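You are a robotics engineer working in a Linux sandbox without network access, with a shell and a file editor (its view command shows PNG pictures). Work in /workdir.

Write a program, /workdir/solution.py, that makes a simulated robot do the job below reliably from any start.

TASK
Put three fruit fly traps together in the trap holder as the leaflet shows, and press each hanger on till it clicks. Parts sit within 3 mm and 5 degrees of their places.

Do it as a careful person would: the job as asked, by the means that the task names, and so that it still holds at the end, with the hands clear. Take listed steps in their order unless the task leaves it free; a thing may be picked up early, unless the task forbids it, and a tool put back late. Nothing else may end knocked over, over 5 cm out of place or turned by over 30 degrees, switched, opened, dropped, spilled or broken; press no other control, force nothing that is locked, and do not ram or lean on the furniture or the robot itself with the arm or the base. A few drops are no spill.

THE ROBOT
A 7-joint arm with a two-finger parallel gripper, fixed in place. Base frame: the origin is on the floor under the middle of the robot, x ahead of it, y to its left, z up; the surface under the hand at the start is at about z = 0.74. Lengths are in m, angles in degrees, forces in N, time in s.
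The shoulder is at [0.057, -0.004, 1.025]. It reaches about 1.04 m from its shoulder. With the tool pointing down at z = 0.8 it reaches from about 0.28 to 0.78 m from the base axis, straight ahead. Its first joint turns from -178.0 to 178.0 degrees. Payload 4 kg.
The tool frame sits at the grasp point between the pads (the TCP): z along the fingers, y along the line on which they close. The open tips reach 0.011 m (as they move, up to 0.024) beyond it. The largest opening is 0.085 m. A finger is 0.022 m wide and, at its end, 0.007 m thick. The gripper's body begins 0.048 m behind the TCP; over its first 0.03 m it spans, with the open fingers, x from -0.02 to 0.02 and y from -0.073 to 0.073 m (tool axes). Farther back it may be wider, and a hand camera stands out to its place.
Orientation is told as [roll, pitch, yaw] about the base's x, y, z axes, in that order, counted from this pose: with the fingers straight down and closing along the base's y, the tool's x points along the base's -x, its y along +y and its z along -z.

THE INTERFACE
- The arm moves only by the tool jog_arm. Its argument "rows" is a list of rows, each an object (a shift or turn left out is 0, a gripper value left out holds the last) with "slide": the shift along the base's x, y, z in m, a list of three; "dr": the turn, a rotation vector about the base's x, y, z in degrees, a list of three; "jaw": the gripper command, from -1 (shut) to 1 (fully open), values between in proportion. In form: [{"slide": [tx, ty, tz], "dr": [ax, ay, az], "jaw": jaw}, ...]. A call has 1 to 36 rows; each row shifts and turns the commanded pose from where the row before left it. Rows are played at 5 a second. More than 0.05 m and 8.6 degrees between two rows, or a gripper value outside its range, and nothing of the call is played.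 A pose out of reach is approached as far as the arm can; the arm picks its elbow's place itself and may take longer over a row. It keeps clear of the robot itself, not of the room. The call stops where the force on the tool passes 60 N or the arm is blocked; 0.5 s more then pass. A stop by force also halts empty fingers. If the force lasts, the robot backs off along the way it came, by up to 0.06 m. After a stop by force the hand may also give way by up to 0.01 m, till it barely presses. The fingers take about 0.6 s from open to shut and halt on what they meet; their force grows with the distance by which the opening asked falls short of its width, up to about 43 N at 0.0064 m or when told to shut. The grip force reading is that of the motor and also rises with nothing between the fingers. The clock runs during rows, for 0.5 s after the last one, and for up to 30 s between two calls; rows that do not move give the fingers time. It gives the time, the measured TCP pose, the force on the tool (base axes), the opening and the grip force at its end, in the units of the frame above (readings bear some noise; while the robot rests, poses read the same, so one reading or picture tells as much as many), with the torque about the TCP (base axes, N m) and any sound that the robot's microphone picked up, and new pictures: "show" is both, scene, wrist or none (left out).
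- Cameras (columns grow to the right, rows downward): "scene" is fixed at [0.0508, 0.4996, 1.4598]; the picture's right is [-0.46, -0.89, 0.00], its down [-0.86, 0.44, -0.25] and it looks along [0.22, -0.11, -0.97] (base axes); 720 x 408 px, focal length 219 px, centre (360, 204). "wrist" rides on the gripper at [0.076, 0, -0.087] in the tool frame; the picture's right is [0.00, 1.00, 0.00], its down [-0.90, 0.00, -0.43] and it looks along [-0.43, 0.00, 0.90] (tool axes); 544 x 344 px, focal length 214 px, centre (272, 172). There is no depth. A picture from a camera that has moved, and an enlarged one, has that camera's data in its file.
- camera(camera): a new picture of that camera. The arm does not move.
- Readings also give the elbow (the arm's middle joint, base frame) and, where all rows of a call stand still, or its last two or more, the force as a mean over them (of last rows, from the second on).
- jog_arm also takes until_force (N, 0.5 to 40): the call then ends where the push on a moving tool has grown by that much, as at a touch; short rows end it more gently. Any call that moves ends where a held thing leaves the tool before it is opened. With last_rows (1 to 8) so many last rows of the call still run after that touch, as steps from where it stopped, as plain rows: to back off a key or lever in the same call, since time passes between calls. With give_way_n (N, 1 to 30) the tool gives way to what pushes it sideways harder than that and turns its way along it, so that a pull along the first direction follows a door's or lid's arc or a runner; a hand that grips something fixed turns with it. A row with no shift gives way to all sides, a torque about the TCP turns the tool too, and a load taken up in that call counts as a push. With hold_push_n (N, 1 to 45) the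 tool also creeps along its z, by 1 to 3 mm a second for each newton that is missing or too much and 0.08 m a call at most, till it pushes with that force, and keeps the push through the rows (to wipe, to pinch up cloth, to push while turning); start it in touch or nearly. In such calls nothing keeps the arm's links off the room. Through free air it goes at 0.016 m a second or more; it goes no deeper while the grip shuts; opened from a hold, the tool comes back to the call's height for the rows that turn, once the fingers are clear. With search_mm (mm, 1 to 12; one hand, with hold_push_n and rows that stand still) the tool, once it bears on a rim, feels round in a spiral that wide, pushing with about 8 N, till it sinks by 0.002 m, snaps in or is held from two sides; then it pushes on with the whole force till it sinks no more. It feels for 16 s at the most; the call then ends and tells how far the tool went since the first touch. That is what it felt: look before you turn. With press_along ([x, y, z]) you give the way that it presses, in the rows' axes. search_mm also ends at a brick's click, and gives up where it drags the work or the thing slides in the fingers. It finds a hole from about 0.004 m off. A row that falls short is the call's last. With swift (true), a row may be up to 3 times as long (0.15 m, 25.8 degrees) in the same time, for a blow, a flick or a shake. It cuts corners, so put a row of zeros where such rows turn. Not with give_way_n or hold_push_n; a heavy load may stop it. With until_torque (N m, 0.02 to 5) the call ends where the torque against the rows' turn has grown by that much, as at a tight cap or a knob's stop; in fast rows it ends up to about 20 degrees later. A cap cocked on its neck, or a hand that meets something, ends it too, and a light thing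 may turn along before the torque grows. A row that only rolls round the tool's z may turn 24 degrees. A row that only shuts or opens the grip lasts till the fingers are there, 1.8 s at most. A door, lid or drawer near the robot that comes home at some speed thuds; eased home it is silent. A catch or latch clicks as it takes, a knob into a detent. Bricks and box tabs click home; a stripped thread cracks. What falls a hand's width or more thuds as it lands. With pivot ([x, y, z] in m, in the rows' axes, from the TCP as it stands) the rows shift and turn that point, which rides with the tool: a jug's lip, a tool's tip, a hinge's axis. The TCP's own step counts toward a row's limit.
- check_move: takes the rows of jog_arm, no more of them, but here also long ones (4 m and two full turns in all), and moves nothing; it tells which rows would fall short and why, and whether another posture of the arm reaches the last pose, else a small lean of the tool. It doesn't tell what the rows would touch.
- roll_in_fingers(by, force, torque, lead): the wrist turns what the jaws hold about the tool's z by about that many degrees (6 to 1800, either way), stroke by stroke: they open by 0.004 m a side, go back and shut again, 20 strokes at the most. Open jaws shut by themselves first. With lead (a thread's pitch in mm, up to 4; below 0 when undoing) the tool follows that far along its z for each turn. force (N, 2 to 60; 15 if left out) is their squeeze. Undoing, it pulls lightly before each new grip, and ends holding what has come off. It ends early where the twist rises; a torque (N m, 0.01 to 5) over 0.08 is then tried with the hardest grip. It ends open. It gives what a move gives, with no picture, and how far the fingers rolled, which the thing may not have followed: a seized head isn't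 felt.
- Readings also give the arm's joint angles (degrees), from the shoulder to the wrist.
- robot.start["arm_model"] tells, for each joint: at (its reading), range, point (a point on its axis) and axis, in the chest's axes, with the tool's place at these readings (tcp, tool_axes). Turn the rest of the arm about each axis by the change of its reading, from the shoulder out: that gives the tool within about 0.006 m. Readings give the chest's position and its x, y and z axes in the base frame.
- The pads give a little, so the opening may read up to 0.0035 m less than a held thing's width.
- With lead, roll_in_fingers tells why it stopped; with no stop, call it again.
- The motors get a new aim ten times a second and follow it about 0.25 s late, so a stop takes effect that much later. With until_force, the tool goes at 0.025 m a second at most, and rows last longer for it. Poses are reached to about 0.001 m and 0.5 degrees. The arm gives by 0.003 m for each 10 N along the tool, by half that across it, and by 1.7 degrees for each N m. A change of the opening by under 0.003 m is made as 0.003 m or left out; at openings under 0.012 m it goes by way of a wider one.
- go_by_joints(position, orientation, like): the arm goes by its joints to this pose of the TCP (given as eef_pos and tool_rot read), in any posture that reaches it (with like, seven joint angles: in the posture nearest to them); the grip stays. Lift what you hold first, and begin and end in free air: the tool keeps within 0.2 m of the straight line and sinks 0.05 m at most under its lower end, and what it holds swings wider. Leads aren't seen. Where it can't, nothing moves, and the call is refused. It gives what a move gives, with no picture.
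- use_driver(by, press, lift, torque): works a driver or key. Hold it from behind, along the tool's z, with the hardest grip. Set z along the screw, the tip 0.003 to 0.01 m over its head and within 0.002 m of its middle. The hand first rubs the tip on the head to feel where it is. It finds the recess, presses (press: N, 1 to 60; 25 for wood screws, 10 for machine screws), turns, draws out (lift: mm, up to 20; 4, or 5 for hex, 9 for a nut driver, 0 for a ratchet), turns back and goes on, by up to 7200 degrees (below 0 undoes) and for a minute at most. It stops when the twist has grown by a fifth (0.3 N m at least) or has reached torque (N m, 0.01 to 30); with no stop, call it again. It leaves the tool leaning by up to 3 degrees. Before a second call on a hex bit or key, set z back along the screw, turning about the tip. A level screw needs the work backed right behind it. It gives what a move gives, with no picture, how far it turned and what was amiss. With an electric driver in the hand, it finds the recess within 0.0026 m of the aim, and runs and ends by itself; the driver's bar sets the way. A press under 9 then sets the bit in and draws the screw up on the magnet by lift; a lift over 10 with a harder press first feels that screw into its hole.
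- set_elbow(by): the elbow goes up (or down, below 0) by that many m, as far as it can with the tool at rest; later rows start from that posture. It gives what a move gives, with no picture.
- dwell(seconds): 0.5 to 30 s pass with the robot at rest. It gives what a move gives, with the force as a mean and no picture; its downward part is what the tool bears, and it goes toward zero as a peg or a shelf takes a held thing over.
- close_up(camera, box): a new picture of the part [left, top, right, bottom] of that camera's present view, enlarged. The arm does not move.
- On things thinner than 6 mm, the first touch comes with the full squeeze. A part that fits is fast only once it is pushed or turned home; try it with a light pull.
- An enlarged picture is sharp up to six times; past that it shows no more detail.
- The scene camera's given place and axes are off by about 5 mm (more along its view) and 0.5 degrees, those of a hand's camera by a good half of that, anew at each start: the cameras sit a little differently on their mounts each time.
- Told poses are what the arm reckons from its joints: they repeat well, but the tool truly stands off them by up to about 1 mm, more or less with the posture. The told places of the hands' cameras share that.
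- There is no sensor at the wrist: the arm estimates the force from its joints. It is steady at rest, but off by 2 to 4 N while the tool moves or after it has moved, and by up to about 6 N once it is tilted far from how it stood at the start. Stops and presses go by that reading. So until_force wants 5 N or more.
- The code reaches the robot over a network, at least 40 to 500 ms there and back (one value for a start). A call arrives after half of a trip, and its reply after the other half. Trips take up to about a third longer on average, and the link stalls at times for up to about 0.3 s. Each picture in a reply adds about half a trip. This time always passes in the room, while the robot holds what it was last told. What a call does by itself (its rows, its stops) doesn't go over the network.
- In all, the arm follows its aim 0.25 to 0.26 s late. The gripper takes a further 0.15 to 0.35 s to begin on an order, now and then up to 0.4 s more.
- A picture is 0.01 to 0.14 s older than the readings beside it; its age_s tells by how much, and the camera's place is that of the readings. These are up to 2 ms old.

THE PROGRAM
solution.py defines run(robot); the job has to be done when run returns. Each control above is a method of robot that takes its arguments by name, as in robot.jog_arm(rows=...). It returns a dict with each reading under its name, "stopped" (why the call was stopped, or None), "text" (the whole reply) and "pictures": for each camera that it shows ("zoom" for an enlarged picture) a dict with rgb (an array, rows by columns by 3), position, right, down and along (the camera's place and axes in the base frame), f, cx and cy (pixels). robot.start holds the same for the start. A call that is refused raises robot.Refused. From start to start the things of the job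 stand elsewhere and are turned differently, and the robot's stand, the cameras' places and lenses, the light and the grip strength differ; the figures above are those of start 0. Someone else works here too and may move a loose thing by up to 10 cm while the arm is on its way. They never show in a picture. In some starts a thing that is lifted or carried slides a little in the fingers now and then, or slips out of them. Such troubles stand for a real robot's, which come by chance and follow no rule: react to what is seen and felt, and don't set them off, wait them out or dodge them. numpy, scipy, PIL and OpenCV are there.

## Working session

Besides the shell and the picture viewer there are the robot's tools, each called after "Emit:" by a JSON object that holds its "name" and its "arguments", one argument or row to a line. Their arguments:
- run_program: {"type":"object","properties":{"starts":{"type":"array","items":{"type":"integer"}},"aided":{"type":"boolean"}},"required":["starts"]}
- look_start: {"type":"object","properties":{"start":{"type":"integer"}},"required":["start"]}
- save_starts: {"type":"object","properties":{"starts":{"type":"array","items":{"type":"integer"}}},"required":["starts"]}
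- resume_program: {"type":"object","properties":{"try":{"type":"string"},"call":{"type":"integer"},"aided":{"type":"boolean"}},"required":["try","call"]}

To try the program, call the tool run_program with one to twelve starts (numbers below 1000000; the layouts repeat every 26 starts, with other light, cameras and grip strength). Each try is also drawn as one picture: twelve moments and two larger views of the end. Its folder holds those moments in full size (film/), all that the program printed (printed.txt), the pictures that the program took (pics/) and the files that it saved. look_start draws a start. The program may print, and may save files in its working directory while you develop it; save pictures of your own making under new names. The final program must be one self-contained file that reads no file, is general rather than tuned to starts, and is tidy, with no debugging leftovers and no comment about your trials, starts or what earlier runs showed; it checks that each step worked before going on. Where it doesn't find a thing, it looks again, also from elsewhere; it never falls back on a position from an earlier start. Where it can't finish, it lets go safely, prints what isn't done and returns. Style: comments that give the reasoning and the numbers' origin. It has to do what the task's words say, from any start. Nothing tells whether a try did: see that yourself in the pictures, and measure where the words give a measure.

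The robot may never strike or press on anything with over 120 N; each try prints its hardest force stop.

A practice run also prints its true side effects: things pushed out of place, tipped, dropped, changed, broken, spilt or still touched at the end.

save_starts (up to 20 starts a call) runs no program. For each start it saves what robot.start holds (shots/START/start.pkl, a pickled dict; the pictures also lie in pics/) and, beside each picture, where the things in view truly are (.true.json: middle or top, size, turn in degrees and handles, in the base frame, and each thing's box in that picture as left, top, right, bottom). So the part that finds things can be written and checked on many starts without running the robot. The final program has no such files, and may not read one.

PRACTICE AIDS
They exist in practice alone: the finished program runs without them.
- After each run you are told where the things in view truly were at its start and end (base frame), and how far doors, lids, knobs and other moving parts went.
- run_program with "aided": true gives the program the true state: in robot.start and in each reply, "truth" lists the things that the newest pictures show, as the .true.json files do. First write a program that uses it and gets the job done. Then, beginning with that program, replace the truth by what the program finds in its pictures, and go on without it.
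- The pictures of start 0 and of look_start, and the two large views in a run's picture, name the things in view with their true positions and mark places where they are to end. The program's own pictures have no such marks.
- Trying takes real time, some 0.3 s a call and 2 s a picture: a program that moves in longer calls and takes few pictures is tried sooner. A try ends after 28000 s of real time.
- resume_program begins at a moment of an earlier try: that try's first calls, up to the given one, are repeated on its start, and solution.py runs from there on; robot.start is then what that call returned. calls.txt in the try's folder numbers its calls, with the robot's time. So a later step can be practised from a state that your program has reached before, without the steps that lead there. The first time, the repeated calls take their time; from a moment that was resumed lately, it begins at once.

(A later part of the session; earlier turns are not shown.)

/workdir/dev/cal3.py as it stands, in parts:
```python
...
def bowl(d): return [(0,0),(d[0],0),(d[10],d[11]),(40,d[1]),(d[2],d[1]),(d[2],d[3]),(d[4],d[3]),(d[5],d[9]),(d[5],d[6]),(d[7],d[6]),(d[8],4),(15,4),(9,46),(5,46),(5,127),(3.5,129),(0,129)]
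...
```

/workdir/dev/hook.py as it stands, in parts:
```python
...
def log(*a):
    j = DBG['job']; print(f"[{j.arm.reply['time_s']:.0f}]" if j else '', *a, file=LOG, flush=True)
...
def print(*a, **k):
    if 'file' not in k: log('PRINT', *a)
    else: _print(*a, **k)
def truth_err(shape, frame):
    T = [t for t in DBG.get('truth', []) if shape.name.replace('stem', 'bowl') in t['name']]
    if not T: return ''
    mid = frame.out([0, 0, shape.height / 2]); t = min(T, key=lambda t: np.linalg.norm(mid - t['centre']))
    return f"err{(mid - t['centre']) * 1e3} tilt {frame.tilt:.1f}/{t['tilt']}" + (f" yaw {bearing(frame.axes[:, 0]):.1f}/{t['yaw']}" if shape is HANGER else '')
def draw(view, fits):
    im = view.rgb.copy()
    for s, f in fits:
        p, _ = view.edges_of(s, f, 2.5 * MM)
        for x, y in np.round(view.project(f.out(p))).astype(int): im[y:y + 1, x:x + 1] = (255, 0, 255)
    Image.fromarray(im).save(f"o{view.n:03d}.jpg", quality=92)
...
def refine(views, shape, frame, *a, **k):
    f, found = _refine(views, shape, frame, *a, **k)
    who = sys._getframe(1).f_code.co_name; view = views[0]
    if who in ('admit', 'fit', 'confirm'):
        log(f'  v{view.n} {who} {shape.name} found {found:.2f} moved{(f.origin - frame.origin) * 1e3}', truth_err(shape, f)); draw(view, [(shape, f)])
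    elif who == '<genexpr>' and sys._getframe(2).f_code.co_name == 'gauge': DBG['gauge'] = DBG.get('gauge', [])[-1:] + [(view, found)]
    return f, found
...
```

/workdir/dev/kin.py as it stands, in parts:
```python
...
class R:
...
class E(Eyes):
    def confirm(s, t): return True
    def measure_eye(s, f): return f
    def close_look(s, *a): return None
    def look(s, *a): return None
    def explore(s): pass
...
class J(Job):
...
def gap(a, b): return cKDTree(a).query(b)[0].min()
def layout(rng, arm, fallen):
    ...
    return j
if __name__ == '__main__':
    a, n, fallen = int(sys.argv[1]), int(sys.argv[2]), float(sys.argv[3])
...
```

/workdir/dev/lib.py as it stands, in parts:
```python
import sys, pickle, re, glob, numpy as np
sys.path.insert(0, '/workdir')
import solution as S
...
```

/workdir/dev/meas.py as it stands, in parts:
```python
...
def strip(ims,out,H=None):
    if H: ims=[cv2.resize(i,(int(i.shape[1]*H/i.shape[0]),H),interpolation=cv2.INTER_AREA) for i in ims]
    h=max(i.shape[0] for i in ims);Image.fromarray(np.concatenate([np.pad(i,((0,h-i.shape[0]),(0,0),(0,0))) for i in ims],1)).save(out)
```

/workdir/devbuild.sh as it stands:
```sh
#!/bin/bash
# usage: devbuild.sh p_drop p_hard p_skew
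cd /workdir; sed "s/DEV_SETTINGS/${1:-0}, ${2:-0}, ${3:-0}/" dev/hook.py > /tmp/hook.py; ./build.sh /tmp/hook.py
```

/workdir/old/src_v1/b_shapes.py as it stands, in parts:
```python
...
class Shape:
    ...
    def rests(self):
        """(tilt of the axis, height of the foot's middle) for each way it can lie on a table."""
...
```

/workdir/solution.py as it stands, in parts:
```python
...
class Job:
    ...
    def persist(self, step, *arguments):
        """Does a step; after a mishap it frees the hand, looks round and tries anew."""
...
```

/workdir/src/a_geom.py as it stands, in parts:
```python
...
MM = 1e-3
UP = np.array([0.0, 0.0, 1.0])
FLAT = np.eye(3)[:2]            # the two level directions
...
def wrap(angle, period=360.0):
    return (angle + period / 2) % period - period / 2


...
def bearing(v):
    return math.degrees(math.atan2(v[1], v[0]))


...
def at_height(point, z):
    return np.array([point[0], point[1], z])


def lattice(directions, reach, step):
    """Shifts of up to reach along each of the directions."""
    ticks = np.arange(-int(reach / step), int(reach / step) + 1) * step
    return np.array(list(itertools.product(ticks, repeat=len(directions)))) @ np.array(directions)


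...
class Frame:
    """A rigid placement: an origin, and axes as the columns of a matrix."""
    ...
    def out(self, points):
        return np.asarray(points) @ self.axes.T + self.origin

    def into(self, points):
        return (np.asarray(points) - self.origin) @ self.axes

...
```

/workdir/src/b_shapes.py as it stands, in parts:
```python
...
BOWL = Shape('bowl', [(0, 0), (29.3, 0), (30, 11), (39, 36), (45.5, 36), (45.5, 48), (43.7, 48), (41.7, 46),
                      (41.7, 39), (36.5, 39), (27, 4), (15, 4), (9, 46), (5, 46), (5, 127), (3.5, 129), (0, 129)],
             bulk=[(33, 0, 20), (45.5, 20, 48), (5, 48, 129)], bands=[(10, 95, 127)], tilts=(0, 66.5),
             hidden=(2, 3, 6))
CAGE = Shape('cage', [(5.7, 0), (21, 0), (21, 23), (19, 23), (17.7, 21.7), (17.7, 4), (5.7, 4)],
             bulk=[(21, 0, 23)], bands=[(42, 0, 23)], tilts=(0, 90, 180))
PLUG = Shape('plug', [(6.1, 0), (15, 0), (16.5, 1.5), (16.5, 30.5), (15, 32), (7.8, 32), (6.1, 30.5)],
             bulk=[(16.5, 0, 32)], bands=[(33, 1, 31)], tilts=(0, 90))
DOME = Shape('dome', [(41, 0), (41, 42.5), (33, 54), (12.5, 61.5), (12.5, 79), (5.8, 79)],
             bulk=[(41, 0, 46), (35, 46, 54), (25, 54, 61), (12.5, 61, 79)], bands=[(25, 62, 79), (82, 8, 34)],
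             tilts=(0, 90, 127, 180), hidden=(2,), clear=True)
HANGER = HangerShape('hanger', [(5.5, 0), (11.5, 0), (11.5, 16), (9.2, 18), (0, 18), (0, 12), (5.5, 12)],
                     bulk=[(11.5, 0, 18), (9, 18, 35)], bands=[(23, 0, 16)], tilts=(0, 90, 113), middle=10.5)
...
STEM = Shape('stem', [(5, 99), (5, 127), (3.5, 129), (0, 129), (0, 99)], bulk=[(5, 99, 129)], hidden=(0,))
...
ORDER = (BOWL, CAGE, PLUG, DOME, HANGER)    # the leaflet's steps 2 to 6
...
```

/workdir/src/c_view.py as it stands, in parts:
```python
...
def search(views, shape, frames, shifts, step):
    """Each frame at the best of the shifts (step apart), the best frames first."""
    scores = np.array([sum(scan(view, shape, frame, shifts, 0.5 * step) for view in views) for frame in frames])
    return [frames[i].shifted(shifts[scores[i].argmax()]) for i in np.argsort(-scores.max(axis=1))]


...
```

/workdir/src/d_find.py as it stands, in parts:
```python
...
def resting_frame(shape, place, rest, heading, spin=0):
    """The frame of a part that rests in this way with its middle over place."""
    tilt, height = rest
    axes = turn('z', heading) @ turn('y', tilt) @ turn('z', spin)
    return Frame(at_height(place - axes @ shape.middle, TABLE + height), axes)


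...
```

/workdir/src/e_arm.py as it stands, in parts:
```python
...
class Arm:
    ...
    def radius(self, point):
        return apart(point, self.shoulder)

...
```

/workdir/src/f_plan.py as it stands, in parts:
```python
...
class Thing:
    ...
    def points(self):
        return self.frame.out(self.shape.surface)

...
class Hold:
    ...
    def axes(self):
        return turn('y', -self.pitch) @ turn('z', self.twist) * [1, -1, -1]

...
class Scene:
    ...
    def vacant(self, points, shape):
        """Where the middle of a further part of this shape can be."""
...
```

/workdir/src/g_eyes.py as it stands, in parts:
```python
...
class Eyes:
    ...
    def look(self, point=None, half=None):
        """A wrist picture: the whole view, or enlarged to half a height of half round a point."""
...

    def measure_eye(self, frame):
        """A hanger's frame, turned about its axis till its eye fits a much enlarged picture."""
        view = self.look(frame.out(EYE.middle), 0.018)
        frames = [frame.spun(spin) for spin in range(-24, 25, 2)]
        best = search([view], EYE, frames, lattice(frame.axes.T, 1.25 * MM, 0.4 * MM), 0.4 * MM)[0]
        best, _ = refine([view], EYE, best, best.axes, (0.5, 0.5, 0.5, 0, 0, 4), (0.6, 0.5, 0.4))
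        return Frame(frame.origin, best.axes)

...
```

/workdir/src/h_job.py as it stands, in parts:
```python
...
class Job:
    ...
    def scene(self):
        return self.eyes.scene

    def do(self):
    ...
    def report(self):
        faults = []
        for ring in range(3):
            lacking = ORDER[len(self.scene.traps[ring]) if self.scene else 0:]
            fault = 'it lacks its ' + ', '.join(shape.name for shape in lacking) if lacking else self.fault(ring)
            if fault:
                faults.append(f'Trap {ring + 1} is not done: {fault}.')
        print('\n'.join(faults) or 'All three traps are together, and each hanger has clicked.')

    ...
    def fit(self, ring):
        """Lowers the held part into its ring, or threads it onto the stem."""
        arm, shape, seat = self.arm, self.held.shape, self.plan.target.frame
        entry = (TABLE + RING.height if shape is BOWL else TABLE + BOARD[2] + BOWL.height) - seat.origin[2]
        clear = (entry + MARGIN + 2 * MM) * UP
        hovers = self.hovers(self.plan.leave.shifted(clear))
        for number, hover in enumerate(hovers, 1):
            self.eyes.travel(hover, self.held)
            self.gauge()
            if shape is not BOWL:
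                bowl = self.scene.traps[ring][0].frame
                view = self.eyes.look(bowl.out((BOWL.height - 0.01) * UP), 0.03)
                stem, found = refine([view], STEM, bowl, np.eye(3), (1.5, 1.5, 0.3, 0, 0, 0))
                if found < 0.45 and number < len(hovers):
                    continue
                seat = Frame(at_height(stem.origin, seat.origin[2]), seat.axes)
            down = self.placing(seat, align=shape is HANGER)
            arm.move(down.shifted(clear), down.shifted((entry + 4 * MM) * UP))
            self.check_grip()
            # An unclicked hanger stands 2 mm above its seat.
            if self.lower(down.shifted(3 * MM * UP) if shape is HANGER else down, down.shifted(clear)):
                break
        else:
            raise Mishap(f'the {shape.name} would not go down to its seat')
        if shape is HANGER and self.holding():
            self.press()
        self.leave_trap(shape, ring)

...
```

```bash
cd /workdir && python3 - <<'EOF'
def sub(path, old, new):
    s = open(path).read(); assert s.count(old) == 1, (path, old, s.count(old)); open(path, 'w').write(s.replace(old, new))
sub('src/h_job.py', '''                bowl = self.scene.traps[ring][0].frame
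                view = self.eyes.look(bowl.out((BOWL.height - 0.01) * UP), 0.03)
                stem, found = refine([view], STEM, bowl, np.eye(3), (1.5, 1.5, 0.3, 0, 0, 0))
                if found < 0.45 and number < len(hovers):
                    continue
                seat = Frame(at_height(stem.origin, seat.origin[2]), seat.axes)
''', '''                bowl = self.scene.traps[ring][0]
                if not self.eyes.measure_stem(bowl) and number < len(hovers):
                    continue
                seat = Frame(at_height(bowl.frame.origin, seat.origin[2]), seat.axes)
''')
sub('src/g_eyes.py', '''    def measure_eye(self, frame):
''', '''    def measure_stem(self, bowl):
        """Places a bowl in its ring anew by its stem's top, since threading may nudge it; false if that is not seen."""
        view = self.look(bowl.frame.out((BOWL.height - 0.01) * UP), 0.03)
        nudged = search([view], STEM, [bowl.frame], lattice(FLAT, 4 * MM, 0.5 * MM), MM)[0]
        stayed, moved = (refine([view], STEM, frame, np.eye(3), (1.5, 1.5, 0.3, 0, 0, 0))
                         for frame in (bowl.frame, nudged))
        stem, found = moved if moved[1] > stayed[1] + 0.15 else stayed
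        if found > 0.45:
            bowl.frame = Frame(at_height(stem.origin, bowl.frame.origin[2]), bowl.frame.axes)
        return found > 0.45

    def measure_eye(self, frame):
''')
sub('dev/kin.py', "    def measure_eye(s, f): return f\n", "    def measure_eye(s, f): return f\n    def measure_stem(s, b): return True\n")
sub('dev/hook.py', "    elif who == '<genexpr>' and", "    elif who == '<genexpr>' and sys._getframe(2).f_code.co_name == 'measure_stem': log(f'  v{view.n} stem found {found:.2f} moved{(f.origin - frame.origin) * 1e3}', truth_err(shape, f)); draw(view, [(shape, f)])\n    elif who == '<genexpr>' and")
EOF
./build.sh && cat > dev/kin2.py <<'EOF'
"""dry run: the last part of a kind lies dropped close to the holder while the traps are built up to its step"""
from kin import *
def drop(seed, verbose=False):
    rng = np.random.default_rng(seed); r = R(); j = r.job = J(r); j.eyes = E(r, j.arm); j.eyes.job = j; j.log, j.costs, j.mishaps, j.lost = [], [], 0, []
    sc = j.eyes.scene = layout(rng, j.arm, 0); shape = (BOWL, CAGE, PLUG, DOME, HANGER, HANGER, HANGER)[seed % 7]; ring = int(rng.integers(3)); step = ORDER.index(shape)
    for k, s in enumerate(ORDER[:step + 1]):
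        for g in range(3 if k < step else ring):
            sc.loose.remove(next(t for t in sc.loose if t.shape is s)); sc.traps[g].append(Thing(s, sc.seat(s, g)))
    j.clicked = [shape is HANGER and g < ring for g in range(3)]
    sc.loose.remove(next(t for t in sc.loose if t.shape is shape))
    while True:
        p = sc.holder.out([(ring - 1) * .125 + rng.normal(0, .025), rng.choice([-1, -1, -1, 1]) * (.106 + rng.normal(0, .025)), 0])
        t = Thing(shape, resting_frame(shape, p, shape.rests[rng.integers(len(shape.rests))], rng.uniform(0, 360), rng.uniform(0, 180)))
        others = np.concatenate([o.points for o in sc.loose] + [sc.fixed])
        if sc.vacant(t.middle, shape) and gap(others[:, :2], t.points[:, :2]) > .001: break
    sc.loose.append(t); desc = f'{shape.name} ring{ring} at{(sc.holder.into(t.middle)[:2] * 100).round(1)} tilt{t.frame.tilt:.0f} hd{wrap(bearing(t.frame.axis) - bearing(sc.holder.axes[:, 0])):.0f} r{j.arm.radius(t.middle):.2f}'
    t0 = time.process_time(); out = io.StringIO()
    with contextlib.redirect_stdout(out): j.do()
    text = out.getvalue().strip(); ok = 'All three' in text
    print(seed, 'OK' if ok else 'FAIL', desc, f'grips {len(j.log)} mishaps {j.mishaps} maxcost {max(j.costs or [0]):.1f} cpu{time.process_time() - t0:.0f}', '' if ok and not j.mishaps else text.replace('\n', ' | ')[:120], flush=True)
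    if verbose: print('\n'.join(j.log))
if __name__ == '__main__':
    a, n = int(sys.argv[1]), int(sys.argv[2])
    for seed in range(a, a + n): drop(seed, n == 1)
EOF
cd dev && export OMP_NUM_THREADS=1 && (timeout 550 python3 kin2.py 0 70 > /tmp/a1.txt 2>&1 & timeout 550 python3 kin2.py 70 70 > /tmp/a2.txt 2>&1; wait); cat /tmp/a1.txt /tmp/a2.txt | grep -c OK;  cat /tmp/a1.txt /tmp/a2.txt | grep -v "OK.*mishaps 0" | cut -c1-250
```

```text
21
```

```bash
cd /workdir; cat /tmp/a1.txt /tmp/a2.txt | cut -c1-200
```

```text
0 OK bowl ring1 at[  3.4 -13.1] tilt66 hd14 r0.38 grips 20 mishaps 0 maxcost 1.7 cpu43 
1 OK cage ring1 at[-2.4 10.6] tilt90 hd-139 r0.66 grips 18 mishaps 0 maxcost 1.6 cpu83 
2 OK plug ring2 at[11.8 -7.1] tilt0 hd90 r0.46 grips 12 mishaps 0 maxcost 1.8 cpu102 
3 OK dome ring0 at[-12.9 -12.6] tilt0 hd45 r0.51 grips 12 mishaps 0 maxcost 1.6 cpu32 
4 OK hanger ring2 at[ 15.6 -12.5] tilt113 hd68 r0.41 grips 3 mishaps 0 maxcost 1.6 cpu17 
5 OK hanger ring2 at[ 10.1 -10.7] tilt113 hd-72 r0.40 grips 2 mishaps 0 maxcost 3.1 cpu3 
6 OK hanger ring0 at[-15.6  -8.6] tilt0 hd45 r0.51 grips 5 mishaps 0 maxcost 1.6 cpu26 
7 OK bowl ring2 at[18.1 11.1] tilt66 hd-148 r0.72 grips 17 mishaps 0 maxcost 1.7 cpu32 
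8 OK cage ring0 at[-7.2 -8.7] tilt0 hd90 r0.40 grips 17 mishaps 0 maxcost 1.7 cpu75 
9 OK plug ring2 at[ 10.  -12.1] tilt90 hd161 r0.44 grips 14 mishaps 0 maxcost 1.8 cpu55 
10 OK dome ring1 at[-1.6  9.2] tilt0 hd45 r0.70 grips 9 mishaps 0 maxcost 2.2 cpu34 
70 OK bowl ring2 at[10.2 -8.4] tilt0 hd45 r0.52 grips 17 mishaps 0 maxcost 1.7 cpu51 
71 OK cage ring0 at[-9.8 -9.1] tilt0 hd45 r0.55 grips 17 mishaps 0 maxcost 2.3 cpu43 
72 OK plug ring1 at[  1.2 -10.6] tilt0 hd45 r0.50 grips 13 mishaps 0 maxcost 2.8 cpu83 
73 OK dome ring2 at[15.1  9.6] tilt90 hd-53 r0.71 grips 11 mishaps 0 maxcost 2.6 cpu96 
74 OK hanger ring1 at[ 0.7 10.2] tilt0 hd45 r0.76 grips 4 mishaps 0 maxcost 2.4 cpu34 
75 OK hanger ring1 at[-1.6 -8.6] tilt0 hd45 r0.52 grips 3 mishaps 0 maxcost 2.0 cpu52 
76 OK hanger ring1 at[  0.8 -11.3] tilt0 hd45 r0.45 grips 4 mishaps 0 maxcost 1.6 cpu18 
77 OK bowl ring1 at[-0.7 10.6] tilt66 hd-175 r0.71 grips 20 mishaps 0 maxcost 1.9 cpu54 
78 OK cage ring1 at[ -3.5 -13.9] tilt180 hd179 r0.34 grips 18 mishaps 0 maxcost 1.6 cpu58 
79 OK plug ring2 at[11.6 -6.8] tilt90 hd-101 r0.54 grips 13 mishaps 0 maxcost 1.7 cpu44 
```

```bash
cd /workdir && python3 - <<'EOF'
s = open('dev/kin2.py').read()
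s = s.replace("    with contextlib.redirect_stdout(out): j.do()\n    text = out.getvalue().strip(); ok = 'All three' in text", "    with contextlib.redirect_stdout(out):\n        for g in range(3): j.persist(j.build, shape, g)\n    text = out.getvalue().strip(); ok = all(len(tr) > step for tr in sc.traps)")
s = s.replace("ring = int(rng.integers(3))", "ring = int(rng.choice([1, 2, 2]))")
open('dev/kin2.py', 'w').write(s)
EOF
mkdir -p /tmp/kin && cp solution.py /tmp/kin/solution.py && sed -i "s#sys.path.insert(0, '/workdir')#import os; sys.path.insert(0, os.environ.get('SOL', '/workdir'))#" dev/lib.py && cd dev && (SOL=/tmp/kin OMP_NUM_THREADS=1 nohup timeout 2400 python3 kin2.py 200 140 > /tmp/k2.txt 2>&1 &) ; sleep 20; cat /tmp/k2.txt; cd /workdir && ./devbuild.sh 0.04 0.5 0.04
```

```text
200 OK hanger ring1 at[-1.1 12.3] tilt0 hd45 r0.73 grips 3 mishaps 0 maxcost 1.6 cpu3 
```

Emit:
{"name": "run_program", "arguments": {
  "starts": [6,29,37,1,0,38,3,7,30,33],
  "aided": true
}}

```text
start 6: the program ran to its end; ended at 852 s after 425 calls; force stops 0; side effects: none; picture: runs/029_start6/film.png
truly, at the start (base frame, m): trap bowl middle [0.51, 0.328, 0.804], turned -124.0 degrees; lure cage middle [0.309, 0.126, 0.751], turned -131.0 degrees; lure plug middle [0.425, 0.142, 0.756], turned 161.0 degrees; trap dome middle [0.551, -0.215, 0.779], turned 173.0 degrees; trap bowl middle [0.514, 0.547, 0.804], turned -31.0 degrees; lure cage middle [0.458, 0.442, 0.751], turned 164.0 degrees; lure plug middle [0.465, 0.016, 0.756], turned -4.0 degrees; trap dome middle [0.475, -0.335, 0.779], turned 152.0 degrees; trap bowl middle [0.64, 0.105, 0.804], turned 55.0 degrees; lure cage middle [0.32, 0.004, 0.751], turned -10.0 degrees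; lure plug middle [0.388, -0.074, 0.756], turned 178.0 degrees; trap dome middle [0.431, -0.219, 0.779], turned -87.0 degrees; trap hanger middle [0.644, -0.081, 0.751], turned -145.0 degrees; trap hanger middle [0.301, -0.234, 0.751], turned -146.0 degrees; trap hanger middle [0.392, -0.133, 0.751], turned -172.0 degrees
truly, at the end (base frame, m): trap bowl middle [0.542, 0.175, 0.816], turned -139.0 degrees; lure cage middle [0.54, 0.049, 0.809], turned -147.0 degrees; lure plug middle [0.542, 0.175, 0.818], turned 160.0 degrees; trap dome middle [0.541, 0.049, 0.83], turned -157.0 degrees; trap bowl middle [0.541, -0.076, 0.816], turned -90.0 degrees; lure cage middle [0.542, 0.175, 0.809], turned 134.0 degrees; lure plug middle [0.542, -0.076, 0.818], turned -20.0 degrees; trap dome middle [0.542, 0.174, 0.83], turned -147.0 degrees; trap bowl middle [0.541, 0.049, 0.816], turned 55.0 degrees; lure cage middle [0.541, -0.076, 0.809], turned -25.0 degrees; lure plug middle [0.541, 0.049, 0.818], turned -167.0 degrees; trap dome middle [0.541, -0.075, 0.83], turned -72.0 degrees; trap hanger middle [0.541, 0.049, 0.887], turned 89.0 degrees; trap hanger middle [0.542, 0.175, 0.887], turned 90.0 degrees; trap hanger middle [0.541, -0.076, 0.887], turned 89.0 degrees; leaflet middle [0.821, -0.008, 0.873], turned -88.0 degrees

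start 29: the program ran to its end; ended at 1013 s after 480 calls; force stops 0; side effects: none; picture: runs/029_start29/film.png
truly, at the start (base frame, m): trap bowl middle [0.063, 0.651, 0.804], turned -174.0 degrees; lure cage middle [0.382, 0.451, 0.751], turned 144.0 degrees; lure plug middle [0.269, 0.544, 0.756], turned 58.0 degrees; trap dome middle [0.495, 0.317, 0.779], turned -32.0 degrees; trap bowl middle [0.219, 0.838, 0.804], turned -140.0 degrees; lure cage middle [0.361, 0.282, 0.751], turned 79.0 degrees; lure plug middle [0.227, 0.482, 0.756], turned -108.0 degrees; trap dome middle [0.699, 0.314, 0.779], turned 89.0 degrees; trap bowl middle [0.312, 0.736, 0.804], turned -40.0 degrees; lure cage middle [0.249, 0.395, 0.751], turned 148.0 degrees; lure plug middle [0.107, 0.534, 0.756], turned 162.0 degrees; trap dome middle [0.58, 0.147, 0.779], turned -135.0 degrees; trap hanger middle [0.535, 0.536, 0.751], turned 174.0 degrees; trap hanger middle [0.439, 0.407, 0.751], turned -30.0 degrees; trap hanger middle [0.611, 0.404, 0.751], turned 167.0 degrees
truly, at the end (base frame, m): trap bowl middle [0.364, 0.612, 0.816], turned 172.0 degrees; lure cage middle [0.541, 0.436, 0.809], turned 144.0 degrees; lure plug middle [0.541, 0.436, 0.818], turned 27.0 degrees; trap dome middle [0.453, 0.524, 0.83], turned -17.0 degrees; trap bowl middle [0.542, 0.436, 0.816], turned -169.0 degrees; lure cage middle [0.363, 0.612, 0.809], turned 95.0 degrees; lure plug middle [0.363, 0.612, 0.818], turned -108.0 degrees; trap dome middle [0.363, 0.612, 0.83], turned 138.0 degrees; trap bowl middle [0.453, 0.525, 0.816], turned -55.0 degrees; lure cage middle [0.453, 0.524, 0.809], turned 133.0 degrees; lure plug middle [0.453, 0.524, 0.818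], turned 121.0 degrees; trap dome middle [0.541, 0.435, 0.83], turned -105.0 degrees; trap hanger middle [0.364, 0.612, 0.887], turned -43.0 degrees; trap hanger middle [0.453, 0.525, 0.887], turned 134.0 degrees; trap hanger middle [0.542, 0.436, 0.887], turned -46.0 degrees

start 37: the program ran to its end; ended at 931 s after 459 calls; force stops 0; side effects: none; picture: runs/029_start37/film.png
truly, at the start (base frame, m): trap bowl middle [0.318, 0.706, 0.804], turned 140.0 degrees; lure cage middle [0.49, 0.239, 0.751], turned 71.0 degrees; lure plug middle [0.206, 0.529, 0.756], turned 71.0 degrees; trap dome middle [0.652, 0.264, 0.779], turned -146.0 degrees; trap bowl middle [0.002, 0.715, 0.804], turned -6.0 degrees; lure cage middle [0.496, 0.589, 0.751], turned 24.0 degrees; lure plug middle [0.59, 0.455, 0.756], turned -115.0 degrees; trap dome middle [0.757, 0.066, 0.779], turned -79.0 degrees; trap bowl middle [0.296, 0.318, 0.804], turned 162.0 degrees; lure cage middle [0.423, 0.194, 0.751], turned -143.0 degrees; lure plug middle [0.22, 0.401, 0.756], turned -152.0 degrees; trap dome middle [0.558, 0.059, 0.779], turned 158.0 degrees; trap hanger middle [0.303, 0.45, 0.751], turned 155.0 degrees; trap hanger middle [0.542, 0.176, 0.751], turned -99.0 degrees; trap hanger middle [0.544, 0.523, 0.751], turned -88.0 degrees
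truly, at the end (base frame, m): trap bowl middle [0.543, 0.364, 0.816], turned 110.0 degrees; lure cage middle [0.366, 0.542, 0.809], turned 101.0 degrees; lure plug middle [0.455, 0.453, 0.818], turned 44.0 degrees; trap dome middle [0.366, 0.542, 0.83], turned -113.0 degrees; trap bowl middle [0.454, 0.453, 0.816], turned -51.0 degrees; lure cage middle [0.542, 0.364, 0.809], turned 84.0 degrees; lure plug middle [0.542, 0.364, 0.818], turned -59.0 degrees; trap dome middle [0.542, 0.364, 0.83], turned -49.0 degrees; trap bowl middle [0.366, 0.542, 0.816], turned -162.0 degrees; lure cage middle [0.454, 0.453, 0.809], turned -128.0 degrees; lure plug middle [0.366, 0.542, 0.818], turned -169.0 degrees; trap dome middle [0.455, 0.453, 0.83], turned -172.0 degrees; trap hanger middle [0.454, 0.453, 0.887], turned -45.0 degrees; trap hanger middle [0.366, 0.542, 0.887], turned 135.0 degrees; trap hanger middle [0.543, 0.364, 0.887], turned 135.0 degrees

start 1: the program ran to its end; ended at 1074 s after 421 calls; force stops 0; side effects: none; picture: runs/029_start1/film.png
truly, at the start (base frame, m): trap bowl middle [0.301, 0.789, 0.804], turned 61.0 degrees; lure cage middle [0.378, 0.202, 0.751], turned 149.0 degrees; lure plug middle [0.291, 0.424, 0.756], turned -44.0 degrees; trap dome middle [0.699, 0.285, 0.779], turned -76.0 degrees; trap bowl middle [0.313, 0.573, 0.804], turned 175.0 degrees; lure cage middle [0.32, 0.245, 0.751], turned -135.0 degrees; lure plug middle [0.304, 0.356, 0.756], turned 15.0 degrees; trap dome middle [0.752, 0.024, 0.779], turned -14.0 degrees; trap bowl middle [0.127, 0.497, 0.804], turned -111.0 degrees; lure cage middle [0.604, 0.456, 0.751], turned -93.0 degrees; lure plug middle [0.489, 0.131, 0.756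], turned -127.0 degrees; trap dome middle [0.603, 0.065, 0.779], turned 52.0 degrees; trap hanger middle [0.494, 0.277, 0.751], turned -28.0 degrees; trap hanger middle [0.544, 0.204, 0.751], turned -153.0 degrees; trap hanger middle [0.37, 0.305, 0.751], turned -153.0 degrees
truly, at the end (base frame, m): trap bowl middle [0.576, 0.329, 0.816], turned 16.0 degrees; lure cage middle [0.401, 0.507, 0.809], turned 180.0 degrees; lure plug middle [0.487, 0.417, 0.818], turned -59.0 degrees; trap dome middle [0.699, 0.285, 0.779], turned -76.0 degrees; trap bowl middle [0.401, 0.507, 0.816], turned 175.0 degrees; lure cage middle [0.488, 0.417, 0.809], turned -135.0 degrees; lure plug middle [0.576, 0.329, 0.818], turned 0.0 degrees; trap dome middle [0.752, 0.024, 0.779], turned -14.0 degrees; trap bowl middle [0.487, 0.417, 0.816], turned -141.0 degrees; lure cage middle [0.576, 0.328, 0.809], turned -152.0 degrees; lure plug middle [0.401, 0.506, 0.818], turned -83.0 degrees; trap dome middle [0.389, 0.494, 0.854], turned 108.0 degrees; trap hanger middle [0.494, 0.277, 0.751], turned -28.0 degrees; trap hanger middle [0.544, 0.204, 0.751], turned -153.0 degrees; trap hanger middle [0.37, 0.305, 0.751], turned -153.0 degrees; leaflet middle [0.73, 0.581, 0.873], turned -47.0 degrees
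^
  File "solution.py", line 1410, in look
    picture = self.robot.close_up(camera='wrist', box=box)['pictures']['zoom']
              ~~~~~~~~~~~~~~~~~~~^^^^^^^^^^^^^^^^^^^^^^^^^
  File "solution.py", line 2169, in call
    if time.time() - DBG['t0'] > 3000: raise RuntimeError('real time cap')
                                       ^^^^^^^^^^^^^^^^^^^^^^^^^^^^^^^^^^^
RuntimeError: real time cap

start 0: the program ran to its end; ended at 938 s after 460 calls; force stops 0; side effects: none; picture: runs/029_start0/film.png
truly, at the start (base frame, m): trap bowl middle [0.271, 0.705, 0.804], turned 143.0 degrees; lure cage middle [0.509, 0.57, 0.751], turned 173.0 degrees; lure plug middle [0.156, 0.415, 0.756], turned -20.0 degrees; trap dome middle [0.581, 0.483, 0.779], turned 172.0 degrees; trap bowl middle [-0.035, 0.727, 0.804], turned 52.0 degrees; lure cage middle [0.294, 0.352, 0.751], turned 175.0 degrees; lure plug middle [0.399, 0.692, 0.756], turned -20.0 degrees; trap dome middle [0.657, 0.021, 0.779], turned 99.0 degrees; trap bowl middle [0.073, 0.618, 0.804], turned -150.0 degrees; lure cage middle [0.159, 0.539, 0.751], turned 103.0 degrees; lure plug middle [0.411, 0.343, 0.756], turned -92.0 degrees; trap dome middle [0.646, 0.272, 0.779], turned -178.0 degrees; trap hanger middle [0.55, 0.134, 0.751], turned -97.0 degrees; trap hanger middle [0.223, 0.395, 0.751], turned 77.0 degrees; trap hanger middle [0.69, 0.181, 0.751], turned -16.0 degrees
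truly, at the end (base frame, m): trap bowl middle [0.505, 0.399, 0.816], turned 113.0 degrees; lure cage middle [0.505, 0.399, 0.809], turned 97.0 degrees; lure plug middle [0.329, 0.577, 0.818], turned -17.0 degrees; trap dome middle [0.506, 0.399, 0.83], turned 113.0 degrees; trap bowl middle [0.418, 0.489, 0.816], turned 8.0 degrees; lure cage middle [0.329, 0.577, 0.809], turned -170.0 degrees; lure plug middle [0.506, 0.399, 0.818], turned -112.0 degrees; trap dome middle [0.329, 0.577, 0.83], turned 174.0 degrees; trap bowl middle [0.329, 0.577, 0.816], turned -165.0 degrees; lure cage middle [0.418, 0.489, 0.809], turned 74.0 degrees; lure plug middle [0.418, 0.49, 0.818], turned -78.0 degrees; trap dome middle [0.419, 0.489, 0.83], turned -149.0 degrees; trap hanger middle [0.329, 0.577, 0.887], turned -45.0 degrees; trap hanger middle [0.418, 0.489, 0.887], turned -45.0 degrees; trap hanger middle [0.505, 0.399, 0.887], turned 134.0 degrees

start 38: the program ran to its end; ended at 890 s after 409 calls; force stops 0; side effects: none; picture: runs/029_start38/film.png
truly, at the start (base frame, m): trap bowl middle [0.521, 0.162, 0.804], turned -166.0 degrees; lure cage middle [0.646, 0.235, 0.751], turned -99.0 degrees; lure plug middle [0.432, -0.199, 0.756], turned -174.0 degrees; trap dome middle [0.675, -0.347, 0.779], turned 55.0 degrees; trap bowl middle [0.341, 0.31, 0.804], turned 94.0 degrees; lure cage middle [0.275, -0.037, 0.751], turned 110.0 degrees; lure plug middle [0.668, 0.039, 0.756], turned -99.0 degrees; trap dome middle [0.425, -0.481, 0.779], turned 39.0 degrees; trap bowl middle [0.347, 0.161, 0.804], turned 8.0 degrees; lure cage middle [0.317, 0.066, 0.751], turned 67.0 degrees; lure plug middle [0.357, -0.346, 0.756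], turned -62.0 degrees; trap dome middle [0.371, -0.092, 0.779], turned -100.0 degrees; trap hanger middle [0.442, -0.269, 0.751], turned -94.0 degrees; trap hanger middle [0.406, 0.018, 0.751], turned -83.0 degrees; trap hanger middle [0.69, -0.065, 0.751], turned -94.0 degrees
truly, at the end (base frame, m): trap bowl middle [0.539, 0.025, 0.816], turned 149.0 degrees; lure cage middle [0.54, 0.025, 0.809], turned -129.0 degrees; lure plug middle [0.541, -0.102, 0.818], turned -161.0 degrees; trap dome middle [0.542, -0.225, 0.83], turned 26.0 degrees; trap bowl middle [0.54, -0.102, 0.816], turned 36.0 degrees; lure cage middle [0.541, -0.225, 0.809], turned 95.0 degrees; lure plug middle [0.541, -0.224, 0.818], turned -143.0 degrees; trap dome middle [0.54, 0.025, 0.83], turned 84.0 degrees; trap bowl middle [0.542, -0.225, 0.816], turned -51.0 degrees; lure cage middle [0.541, -0.101, 0.809], turned 38.0 degrees; lure plug middle [0.54, 0.025, 0.818], turned -30.0 degrees; trap dome middle [0.54, -0.102, 0.83], turned -85.0 degrees; trap hanger middle [0.539, 0.025, 0.887], turned 90.0 degrees; trap hanger middle [0.54, -0.102, 0.887], turned 90.0 degrees; trap hanger middle [0.542, -0.225, 0.887], turned -90.0 degrees; leaflet middle [0.822, -0.036, 0.873], turned -88.0 degrees

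start 3: the program ran to its end; ended at 1064 s after 439 calls; force stops 0; side effects: trap dome on the floor; picture: runs/029_start3/film.png
truly, at the start (base frame, m): trap bowl middle [0.063, 0.651, 0.804], turned -174.0 degrees; lure cage middle [0.382, 0.451, 0.751], turned 144.0 degrees; lure plug middle [0.269, 0.544, 0.756], turned 58.0 degrees; trap dome middle [0.495, 0.317, 0.779], turned -32.0 degrees; trap bowl middle [0.219, 0.838, 0.804], turned -140.0 degrees; lure cage middle [0.361, 0.282, 0.751], turned 79.0 degrees; lure plug middle [0.227, 0.482, 0.756], turned -108.0 degrees; trap dome middle [0.699, 0.314, 0.779], turned 89.0 degrees; trap bowl middle [0.312, 0.736, 0.804], turned -40.0 degrees; lure cage middle [0.249, 0.395, 0.751], turned 148.0 degrees; lure plug middle [0.107, 0.534, 0.756], turned 162.0 degrees; trap dome middle [0.58, 0.147, 0.779], turned -135.0 degrees; trap hanger middle [0.535, 0.536, 0.751], turned 174.0 degrees; trap hanger middle [0.439, 0.407, 0.751], turned -30.0 degrees; trap hanger middle [0.611, 0.404, 0.751], turned 167.0 degrees
truly, at the end (base frame, m): trap bowl middle [0.365, 0.612, 0.816], turned 171.0 degrees; lure cage middle [0.541, 0.436, 0.809], turned 144.0 degrees; lure plug middle [0.541, 0.437, 0.818], turned 24.0 degrees; trap bowl middle [0.542, 0.436, 0.816], turned -171.0 degrees; lure cage middle [0.365, 0.613, 0.809], turned 109.0 degrees; lure plug middle [0.366, 0.613, 0.818], turned -108.0 degrees; trap dome middle [0.365, 0.613, 0.83], turned 134.0 degrees; trap bowl middle [0.453, 0.524, 0.816], turned -55.0 degrees; lure cage middle [0.453, 0.524, 0.809], turned 147.0 degrees; lure plug middle [0.454, 0.524, 0.818], turned 131.0 degrees; trap dome middle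 [0.453, 0.524, 0.83], turned -90.0 degrees; trap hanger middle [0.694, 0.036, 0.752], turned 0.0 degrees; trap hanger middle [0.439, 0.407, 0.751], turned -30.0 degrees; trap hanger middle [0.026, 0.63, 0.752], turned -46.0 degrees
^
  File "solution.py", line 1410, in look
    picture = self.robot.close_up(camera='wrist', box=box)['pictures']['zoom']
              ~~~~~~~~~~~~~~~~~~~^^^^^^^^^^^^^^^^^^^^^^^^^
  File "solution.py", line 2169, in call
    if time.time() - DBG['t0'] > 3000: raise RuntimeError('real time cap')
                                       ^^^^^^^^^^^^^^^^^^^^^^^^^^^^^^^^^^^
RuntimeError: real time cap

start 7: the program ran to its end; ended at 900 s after 432 calls; force stops 0; side effects: none; picture: runs/029_start7/film.png
truly, at the start (base frame, m): trap bowl middle [0.284, 0.673, 0.804], turned -66.0 degrees; lure cage middle [0.405, 0.527, 0.751], turned 130.0 degrees; lure plug middle [0.423, 0.103, 0.756], turned 149.0 degrees; trap dome middle [0.62, 0.276, 0.779], turned 67.0 degrees; trap bowl middle [0.062, 0.714, 0.804], turned -91.0 degrees; lure cage middle [0.223, 0.358, 0.751], turned 62.0 degrees; lure plug middle [0.427, 0.23, 0.756], turned -119.0 degrees; trap dome middle [0.578, 0.123, 0.779], turned 53.0 degrees; trap bowl middle [0.175, 0.533, 0.804], turned -158.0 degrees; lure cage middle [0.36, 0.591, 0.751], turned 87.0 degrees; lure plug middle [0.123, 0.433, 0.756], turned -80.0 degrees; trap dome middle [0.692, -0.011, 0.779], turned -25.0 degrees; trap hanger middle [0.478, 0.486, 0.751], turned 169.0 degrees; trap hanger middle [0.33, 0.175, 0.751], turned -48.0 degrees; trap hanger middle [0.271, 0.221, 0.751], turned -40.0 degrees; leaflet middle [0.662, 0.531, 0.873], turned -51.0 degrees
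truly, at the end (base frame, m): trap bowl middle [0.418, 0.418, 0.816], turned -82.0 degrees; lure cage middle [0.418, 0.418, 0.809], turned 115.0 degrees; lure plug middle [0.419, 0.418, 0.818], turned -166.0 degrees; trap dome middle [0.506, 0.33, 0.83], turned 83.0 degrees; trap bowl middle [0.506, 0.33, 0.816], turned -151.0 degrees; lure cage middle [0.33, 0.506, 0.809], turned 63.0 degrees; lure plug middle [0.507, 0.331, 0.818], turned -104.0 degrees; trap dome middle [0.418, 0.418, 0.83], turned 97.0 degrees; trap bowl middle [0.33, 0.507, 0.816], turned -173.0 degrees; lure cage middle [0.506, 0.33, 0.809], turned -18.0 degrees; lure plug middle [0.33, 0.506, 0.818], turned -93.0 degrees; trap dome middle [0.33, 0.507, 0.83], turned 32.0 degrees; trap hanger middle [0.33, 0.507, 0.887], turned -45.0 degrees; trap hanger middle [0.418, 0.418, 0.887], turned 136.0 degrees; trap hanger middle [0.506, 0.33, 0.887], turned 135.0 degrees; leaflet middle [0.662, 0.531, 0.873], turned -51.0 degrees

start 30: the program ran to its end; ended at 1268 s after 487 calls; force stops 0; side effects: trap hanger on the floor; picture: runs/029_start30/film.png
truly, at the start (base frame, m): trap bowl middle [0.321, 0.785, 0.804], turned 133.0 degrees; lure cage middle [0.161, 0.338, 0.751], turned -130.0 degrees; lure plug middle [0.413, 0.271, 0.756], turned -24.0 degrees; trap dome middle [0.677, 0.258, 0.779], turned -31.0 degrees; trap bowl middle [0.287, 0.613, 0.804], turned -40.0 degrees; lure cage middle [0.286, 0.417, 0.751], turned -53.0 degrees; lure plug middle [0.366, 0.174, 0.756], turned 33.0 degrees; trap dome middle [0.689, 0.059, 0.779], turned 143.0 degrees; trap bowl middle [0.188, 0.515, 0.804], turned 34.0 degrees; lure cage middle [0.535, 0.413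, 0.751], turned 26.0 degrees; lure plug middle [0.215, 0.37, 0.756], turned -48.0 degrees; trap dome middle [0.499, 0.048, 0.779], turned 15.0 degrees; trap hanger middle [0.596, 0.334, 0.751], turned -51.0 degrees; trap hanger middle [0.31, 0.2, 0.751], turned -123.0 degrees; trap hanger middle [0.394, 0.344, 0.751], turned -140.0 degrees; leaflet middle [0.695, 0.504, 0.873], turned -40.0 degrees
truly, at the end (base frame, m): trap bowl middle [0.543, 0.293, 0.816], turned 90.0 degrees; lure cage middle [0.364, 0.471, 0.809], turned -145.0 degrees; lure plug middle [0.543, 0.293, 0.818], turned -26.0 degrees; trap dome middle [0.542, 0.292, 0.83], turned -106.0 degrees; trap bowl middle [0.454, 0.383, 0.816], turned -55.0 degrees; lure cage middle [0.453, 0.383, 0.809], turned -68.0 degrees; lure plug middle [0.453, 0.382, 0.818], turned 49.0 degrees; trap dome middle [0.364, 0.471, 0.83], turned -157.0 degrees; trap bowl middle [0.364, 0.47, 0.816], turned 22.0 degrees; lure cage middle [0.543, 0.293, 0.809], turned -61.0 degrees; lure plug middle [0.364, 0.47, 0.818], turned -49.0 degrees; trap dome middle [0.454, 0.383, 0.83], turned 57.0 degrees; trap hanger middle [0.31, 0.2, 0.751], turned -123.0 degrees; trap hanger middle [0.035, 0.491, 0.752], turned -134.0 degrees
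^
  File "solution.py", line 1410, in look
    picture = self.robot.close_up(camera='wrist', box=box)['pictures']['zoom']
              ~~~~~~~~~~~~~~~~~~~^^^^^^^^^^^^^^^^^^^^^^^^^
  File "solution.py", line 2169, in call
    if time.time() - DBG['t0'] > 3000: raise RuntimeError('real time cap')
                                       ^^^^^^^^^^^^^^^^^^^^^^^^^^^^^^^^^^^
RuntimeError: real time cap

start 33: the program ran to its end; ended at 1027 s after 493 calls; force stops 0; side effects: none; picture: runs/029_start33/film.png
truly, at the start (base frame, m): trap bowl middle [0.284, 0.673, 0.804], turned -66.0 degrees; lure cage middle [0.405, 0.527, 0.751], turned 130.0 degrees; lure plug middle [0.423, 0.103, 0.756], turned 149.0 degrees; trap dome middle [0.62, 0.276, 0.779], turned 67.0 degrees; trap bowl middle [0.062, 0.714, 0.804], turned -91.0 degrees; lure cage middle [0.223, 0.358, 0.751], turned 62.0 degrees; lure plug middle [0.427, 0.23, 0.756], turned -119.0 degrees; trap dome middle [0.578, 0.123, 0.779], turned 53.0 degrees; trap bowl middle [0.175, 0.533, 0.804], turned -158.0 degrees; lure cage middle [0.36, 0.591, 0.751], turned 87.0 degrees; lure plug middle [0.123, 0.433, 0.756], turned -80.0 degrees; trap dome middle [0.692, -0.011, 0.779], turned -25.0 degrees; trap hanger middle [0.478, 0.486, 0.751], turned 169.0 degrees; trap hanger middle [0.33, 0.175, 0.751], turned -48.0 degrees; trap hanger middle [0.271, 0.221, 0.751], turned -40.0 degrees
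truly, at the end (base frame, m): trap bowl middle [0.418, 0.418, 0.816], turned -79.0 degrees; lure cage middle [0.506, 0.331, 0.809], turned 40.0 degrees; lure plug middle [0.419, 0.419, 0.818], turned -166.0 degrees; trap dome middle [0.506, 0.331, 0.83], turned 70.0 degrees; trap bowl middle [0.506, 0.331, 0.816], turned -150.0 degrees; lure cage middle [0.33, 0.507, 0.809], turned 68.0 degrees; lure plug middle [0.506, 0.331, 0.818], turned -103.0 degrees; trap dome middle [0.419, 0.419, 0.83], turned 83.0 degrees; trap bowl middle [0.329, 0.507, 0.816], turned -173.0 degrees; lure cage middle [0.419, 0.419, 0.809], turned 162.0 degrees; lure plug middle [0.329, 0.507, 0.818], turned -93.0 degrees; trap dome middle [0.329, 0.506, 0.83], turned 35.0 degrees; trap hanger middle [0.329, 0.507, 0.887], turned -44.0 degrees; trap hanger middle [0.506, 0.331, 0.887], turned 134.0 degrees; trap hanger middle [0.418, 0.418, 0.887], turned 137.0 degrees; leaflet middle [0.662, 0.531, 0.873], turned -51.0 degrees
```

```bash
cd /workdir; grep -c OK /tmp/k2.txt; grep -v "OK.*mishaps 0" /tmp/k2.txt | cut -c1-220; for s in 6 29 37 1 0 38 3 7 30 33; do echo == $s; grep "PRINT\|INJECT\|unwind\|JOINTS\|CHECK\|end real\|LOCATE\|left the\|SKIPPED\|straighten" runs/029_start$s/log.txt | cut -c1-230; done
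```

```text
137
201 FAIL hanger ring2 at[11.7 -5.9] tilt90 hd36 r0.51 grips 0 mishaps 0 maxcost 0.0 cpu36 Leaving a step undone, since the hand cannot get at a hanger.
241 FAIL dome ring1 at[-2.4  9.3] tilt180 hd152 r0.65 grips 1 mishaps 0 maxcost 0.3 cpu30 Leaving a step undone, since the hand cannot get at a dome.
269 FAIL dome ring1 at[2.6 8.8] tilt180 hd-71 r0.69 grips 1 mishaps 0 maxcost 0.3 cpu25 Leaving a step undone, since the hand cannot get at a dome.
== 6
[699]   PRESS SKIPPED
[821]   PRESS SKIPPED
[852] PRINT All three traps are together, and each hanger has clicked.
[852] end real 1950 cpu 194
== 29
[72] PRINT Looking again, since the hanger is no longer where it was.
[709]   #334 INJECTED DROP at[  6.9 -16.2   7. ]
[715] PRINT Looking again, since a free move ended early: the held thing left the tool (injected).
[850]   PRESS SKIPPED
[984]   PRESS SKIPPED
[1013] PRINT All three traps are together, and each hanger has clicked.
[1013] end real 2335 cpu 223
== 37
[61] PRINT Looking again, since the bowl is no longer where it was.
[546]   #276 INJECTED DROP at[ 28.9 -16.3   5.1]
[551] PRINT Looking again, since a free move ended early: the held thing left the tool (injected).
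[725]   PRESS SKIPPED
[839] #411 unwind (28.97551319903232, False, [102.9, 67.4, 51.5, 68.1, 159.6, -92.1, -131.7])
[849] #414 unwind (28.97551319903232, False, [112.4, 56.3, 80.2, 114.1, 118.8, -68.9, -91.7])
[885]   PRESS SKIPPED
[892] #437 unwind (-82.64596691434106, False, [51.2, 46.9, 33.2, 58.2, 156.3, -80.7, -67.0])
[896]   JOINTS None [26.2, 15.6, -13.9, 82.5, 3.5, 82.3, -85.1]
[930] PRINT All three traps are together, and each hanger has clicked.
[930] end real 2096 cpu 190
== 1
[121]   #59 INJECTED DROP at[-29.3 -22.2  19.4]
[126] PRINT Looking again, since a free move ended early: the held thing left the tool (injected).
[185] PRINT Looking again, since the bowl is no longer where it was.
[588]   #258 INJECTED DROP at[-12.5  -0.1  23. ]
[595] PRINT Looking again, since a free move ended early: the held thing left the tool (injected).
[714]   v78-81 LOCATE dome place[399.1 505.3 913.2] q0.33 at[-12.6   0.5   4.2] okFalse err[ 13.6  18.1 -83. ] tilt 168.4/41 cpu147
[769]   v82-85 LOCATE dome place[390.9 547.  775. ] q0.35 at[-12.3   0.2   5.6] okTrue err[ 12.   10.4 -47.9] tilt 10.3/41 cpu110
[825]   v86-89 LOCATE dome place[577.1 784.9 775. ] q0.18 at[-14.7  29.8   2.3] okFalse err[198.4 245.7 -93.4] tilt 104.8/41 cpu39
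[880]   v90-93 LOCATE dome place[-101.5  643.6  775. ] q0.27 at[-65.2 -25.9   1.8] okFalse err[-552.7  207.7  -92.9] tilt 74.4/41 cpu105
[1020]   v108-111 LOCATE dome place[399.1 505.3 913.2] q0.33 at[-12.6   0.5   4.1] okFalse err[ 13.5  18.  -83. ] tilt 168.8/41 cpu161
[1074] end real 3002 cpu 730
== 0
[67] PRINT Looking again, since the bowl is no longer where it was.
[617]   PRESS SKIPPED
[800]   #389 INJECTED DROP at[37.8 -3.7  6.7]
[806] PRINT Looking again, since a free move ended early: the held thing left the tool (injected).
[906]   PRESS SKIPPED
[938] PRINT All three traps are together, and each hanger has clicked.
[938] end real 2087 cpu 190
== 38
[620] #291 straighten (0, 'it stands off the middle of its ring')
[890] PRINT All three traps are together, and each hanger has clicked.
[890] end real 1985 cpu 149
== 3
[592]   #278 INJECTED DROP at[12.6  0.  24.4]
[596] PRINT Looking again, since a free move ended early: the held thing left the tool (injected).
[679]   v74-77 LOCATE dome place[540.6 436.2 926.5] q0.02 at[12.3 -0.5  6. ] okTrue err[ 77.1 -95.1 -21. ] tilt 37.1/0 cpu149
[729]   v78-81 LOCATE dome place[880.6 484.1 775. ] q0.40 at[25.5 28.  11.6] okFalse err[368.4  24.2  27. ] tilt 83.9/0 cpu49
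[778]   v82-85 LOCATE dome place[959.1 516.1 775. ] q0.27 at[28.3 35.3  9.4] okFalse err[438.9  56.1   5.3] tilt 83.6/0 cpu13
[811]   v86-89 LOCATE dome place[1008.2  246.7  775. ] q0.21 at[63.4 19.6  4.6] okFalse err[ 592.4 -316.4  -40.9] tilt 70.9/0 cpu31
[922]   v101-104 LOCATE dome place[540.6 436.2 926.5] q0.02 at[12.5  0.4  2.5] okFalse err[ 91.8 -83.6 -74.9] tilt 164.4/0 cpu139
[972]   v105-108 LOCATE dome place[889.1 484.1 775. ] q0.29 at[27.5 27.1 12.4] okFalse err[379.9   7.4  32.3] tilt 101.3/0 cpu65
[1022]   v109-112 LOCATE dome place[536.7 644.8 775. ] q0.18 at[-3.9 17.3  9. ] okFalse err[ 91.  141.    5.8] tilt 60.0/0 cpu103
[1064] end real 3005 cpu 709
== 7
[486]   #229 INJECTED DROP at[-12.4 -10.7  22.9]
[496] PRINT Looking again, since a free move ended early: the held thing left the tool (injected).
[783]   PRESS SKIPPED
[900] PRINT All three traps are together, and each hanger has clicked.
[900] end real 2030 cpu 147
== 30
[700]   #310 n6 stop=stopped in row 6: the held thing left the tool; the commande at[ 42.8 -22.7   5.4] F[ 0.9  0.1 -0.7] o0.0 
[701] PRINT Looking again, since a free move ended early: stopped in row 6: the held thing left the tool; the commanded pose is now the measured one.
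[813]   v87-90 LOCATE hanger place[659.5 389.9 757.5] q0.16 at[ 9.5 15.3  1.8] okFalse err[322.5 227.2  10.6] tilt 56.9/90 yaw 44.2/-123.0 cpu45
[868]   v91-94 LOCATE hanger place[594.9 -70.4 776.1] q0.00 at[ 41.6 -20.9  12.6] okTrue err[ 294.8 -260.7  110.9] tilt 122.9/90 yaw 114.8/-123.0 cpu42
[920]   v95-98 LOCATE hanger place[318.1 498.6 757.5] q0.24 at[-17.4  -1.    0.4] okFalse err[290.8   2.6  -3.2] tilt 45.4/90 yaw 60.1/-134.0 cpu44
[972]   v99-102 LOCATE hanger place[337.2 521.9 757.5] q0.22 at[-18.1   3.6   0.3] okFalse err[320.5  39.8  -8.7] tilt 88.7/90 yaw -124.4/-134.0 cpu45
[1119]   v116-119 LOCATE hanger place[964.9 385.3 757.5] q0.16 at[32.1 33.7  8.7] okTrue err[611.9 191.6  70.4] tilt 148.0/90 yaw 67.5/-123.0 cpu40
[1173]   v120-123 LOCATE hanger place[594.9 -70.4 776.1] q0.00 at[ 42.1 -21.3  12.7] okTrue err[ 291.1 -271.4  121.6] tilt 41.1/90 yaw -91.1/-123.0 cpu45
[1226]   v124-127 LOCATE hanger place[939.5 410.8 757.5] q0.14 at[29.9 33.5  1.2] okFalse err[585.5 211.1   0.5] tilt 90.7/90 yaw -130.3/-123.0 cpu33
[1268] end real 3004 cpu 490
== 33
[167]   #82 INJECTED DROP at[ 0.1  0.  15.7]
[171] PRINT Looking again, since a free move ended early: the held thing left the tool (injected).
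[321] PRINT Looking again, since the jaws did not close on the cage as they should.
[713]   #326 INJECTED DROP at[20.5 -4.8 19.1]
[717] PRINT Looking again, since a free move ended early: the held thing left the tool (injected).
[835]   PRESS SKIPPED
[1027] PRINT All three traps are together, and each hanger has clicked.
[1027] end real 2317 cpu 234
```

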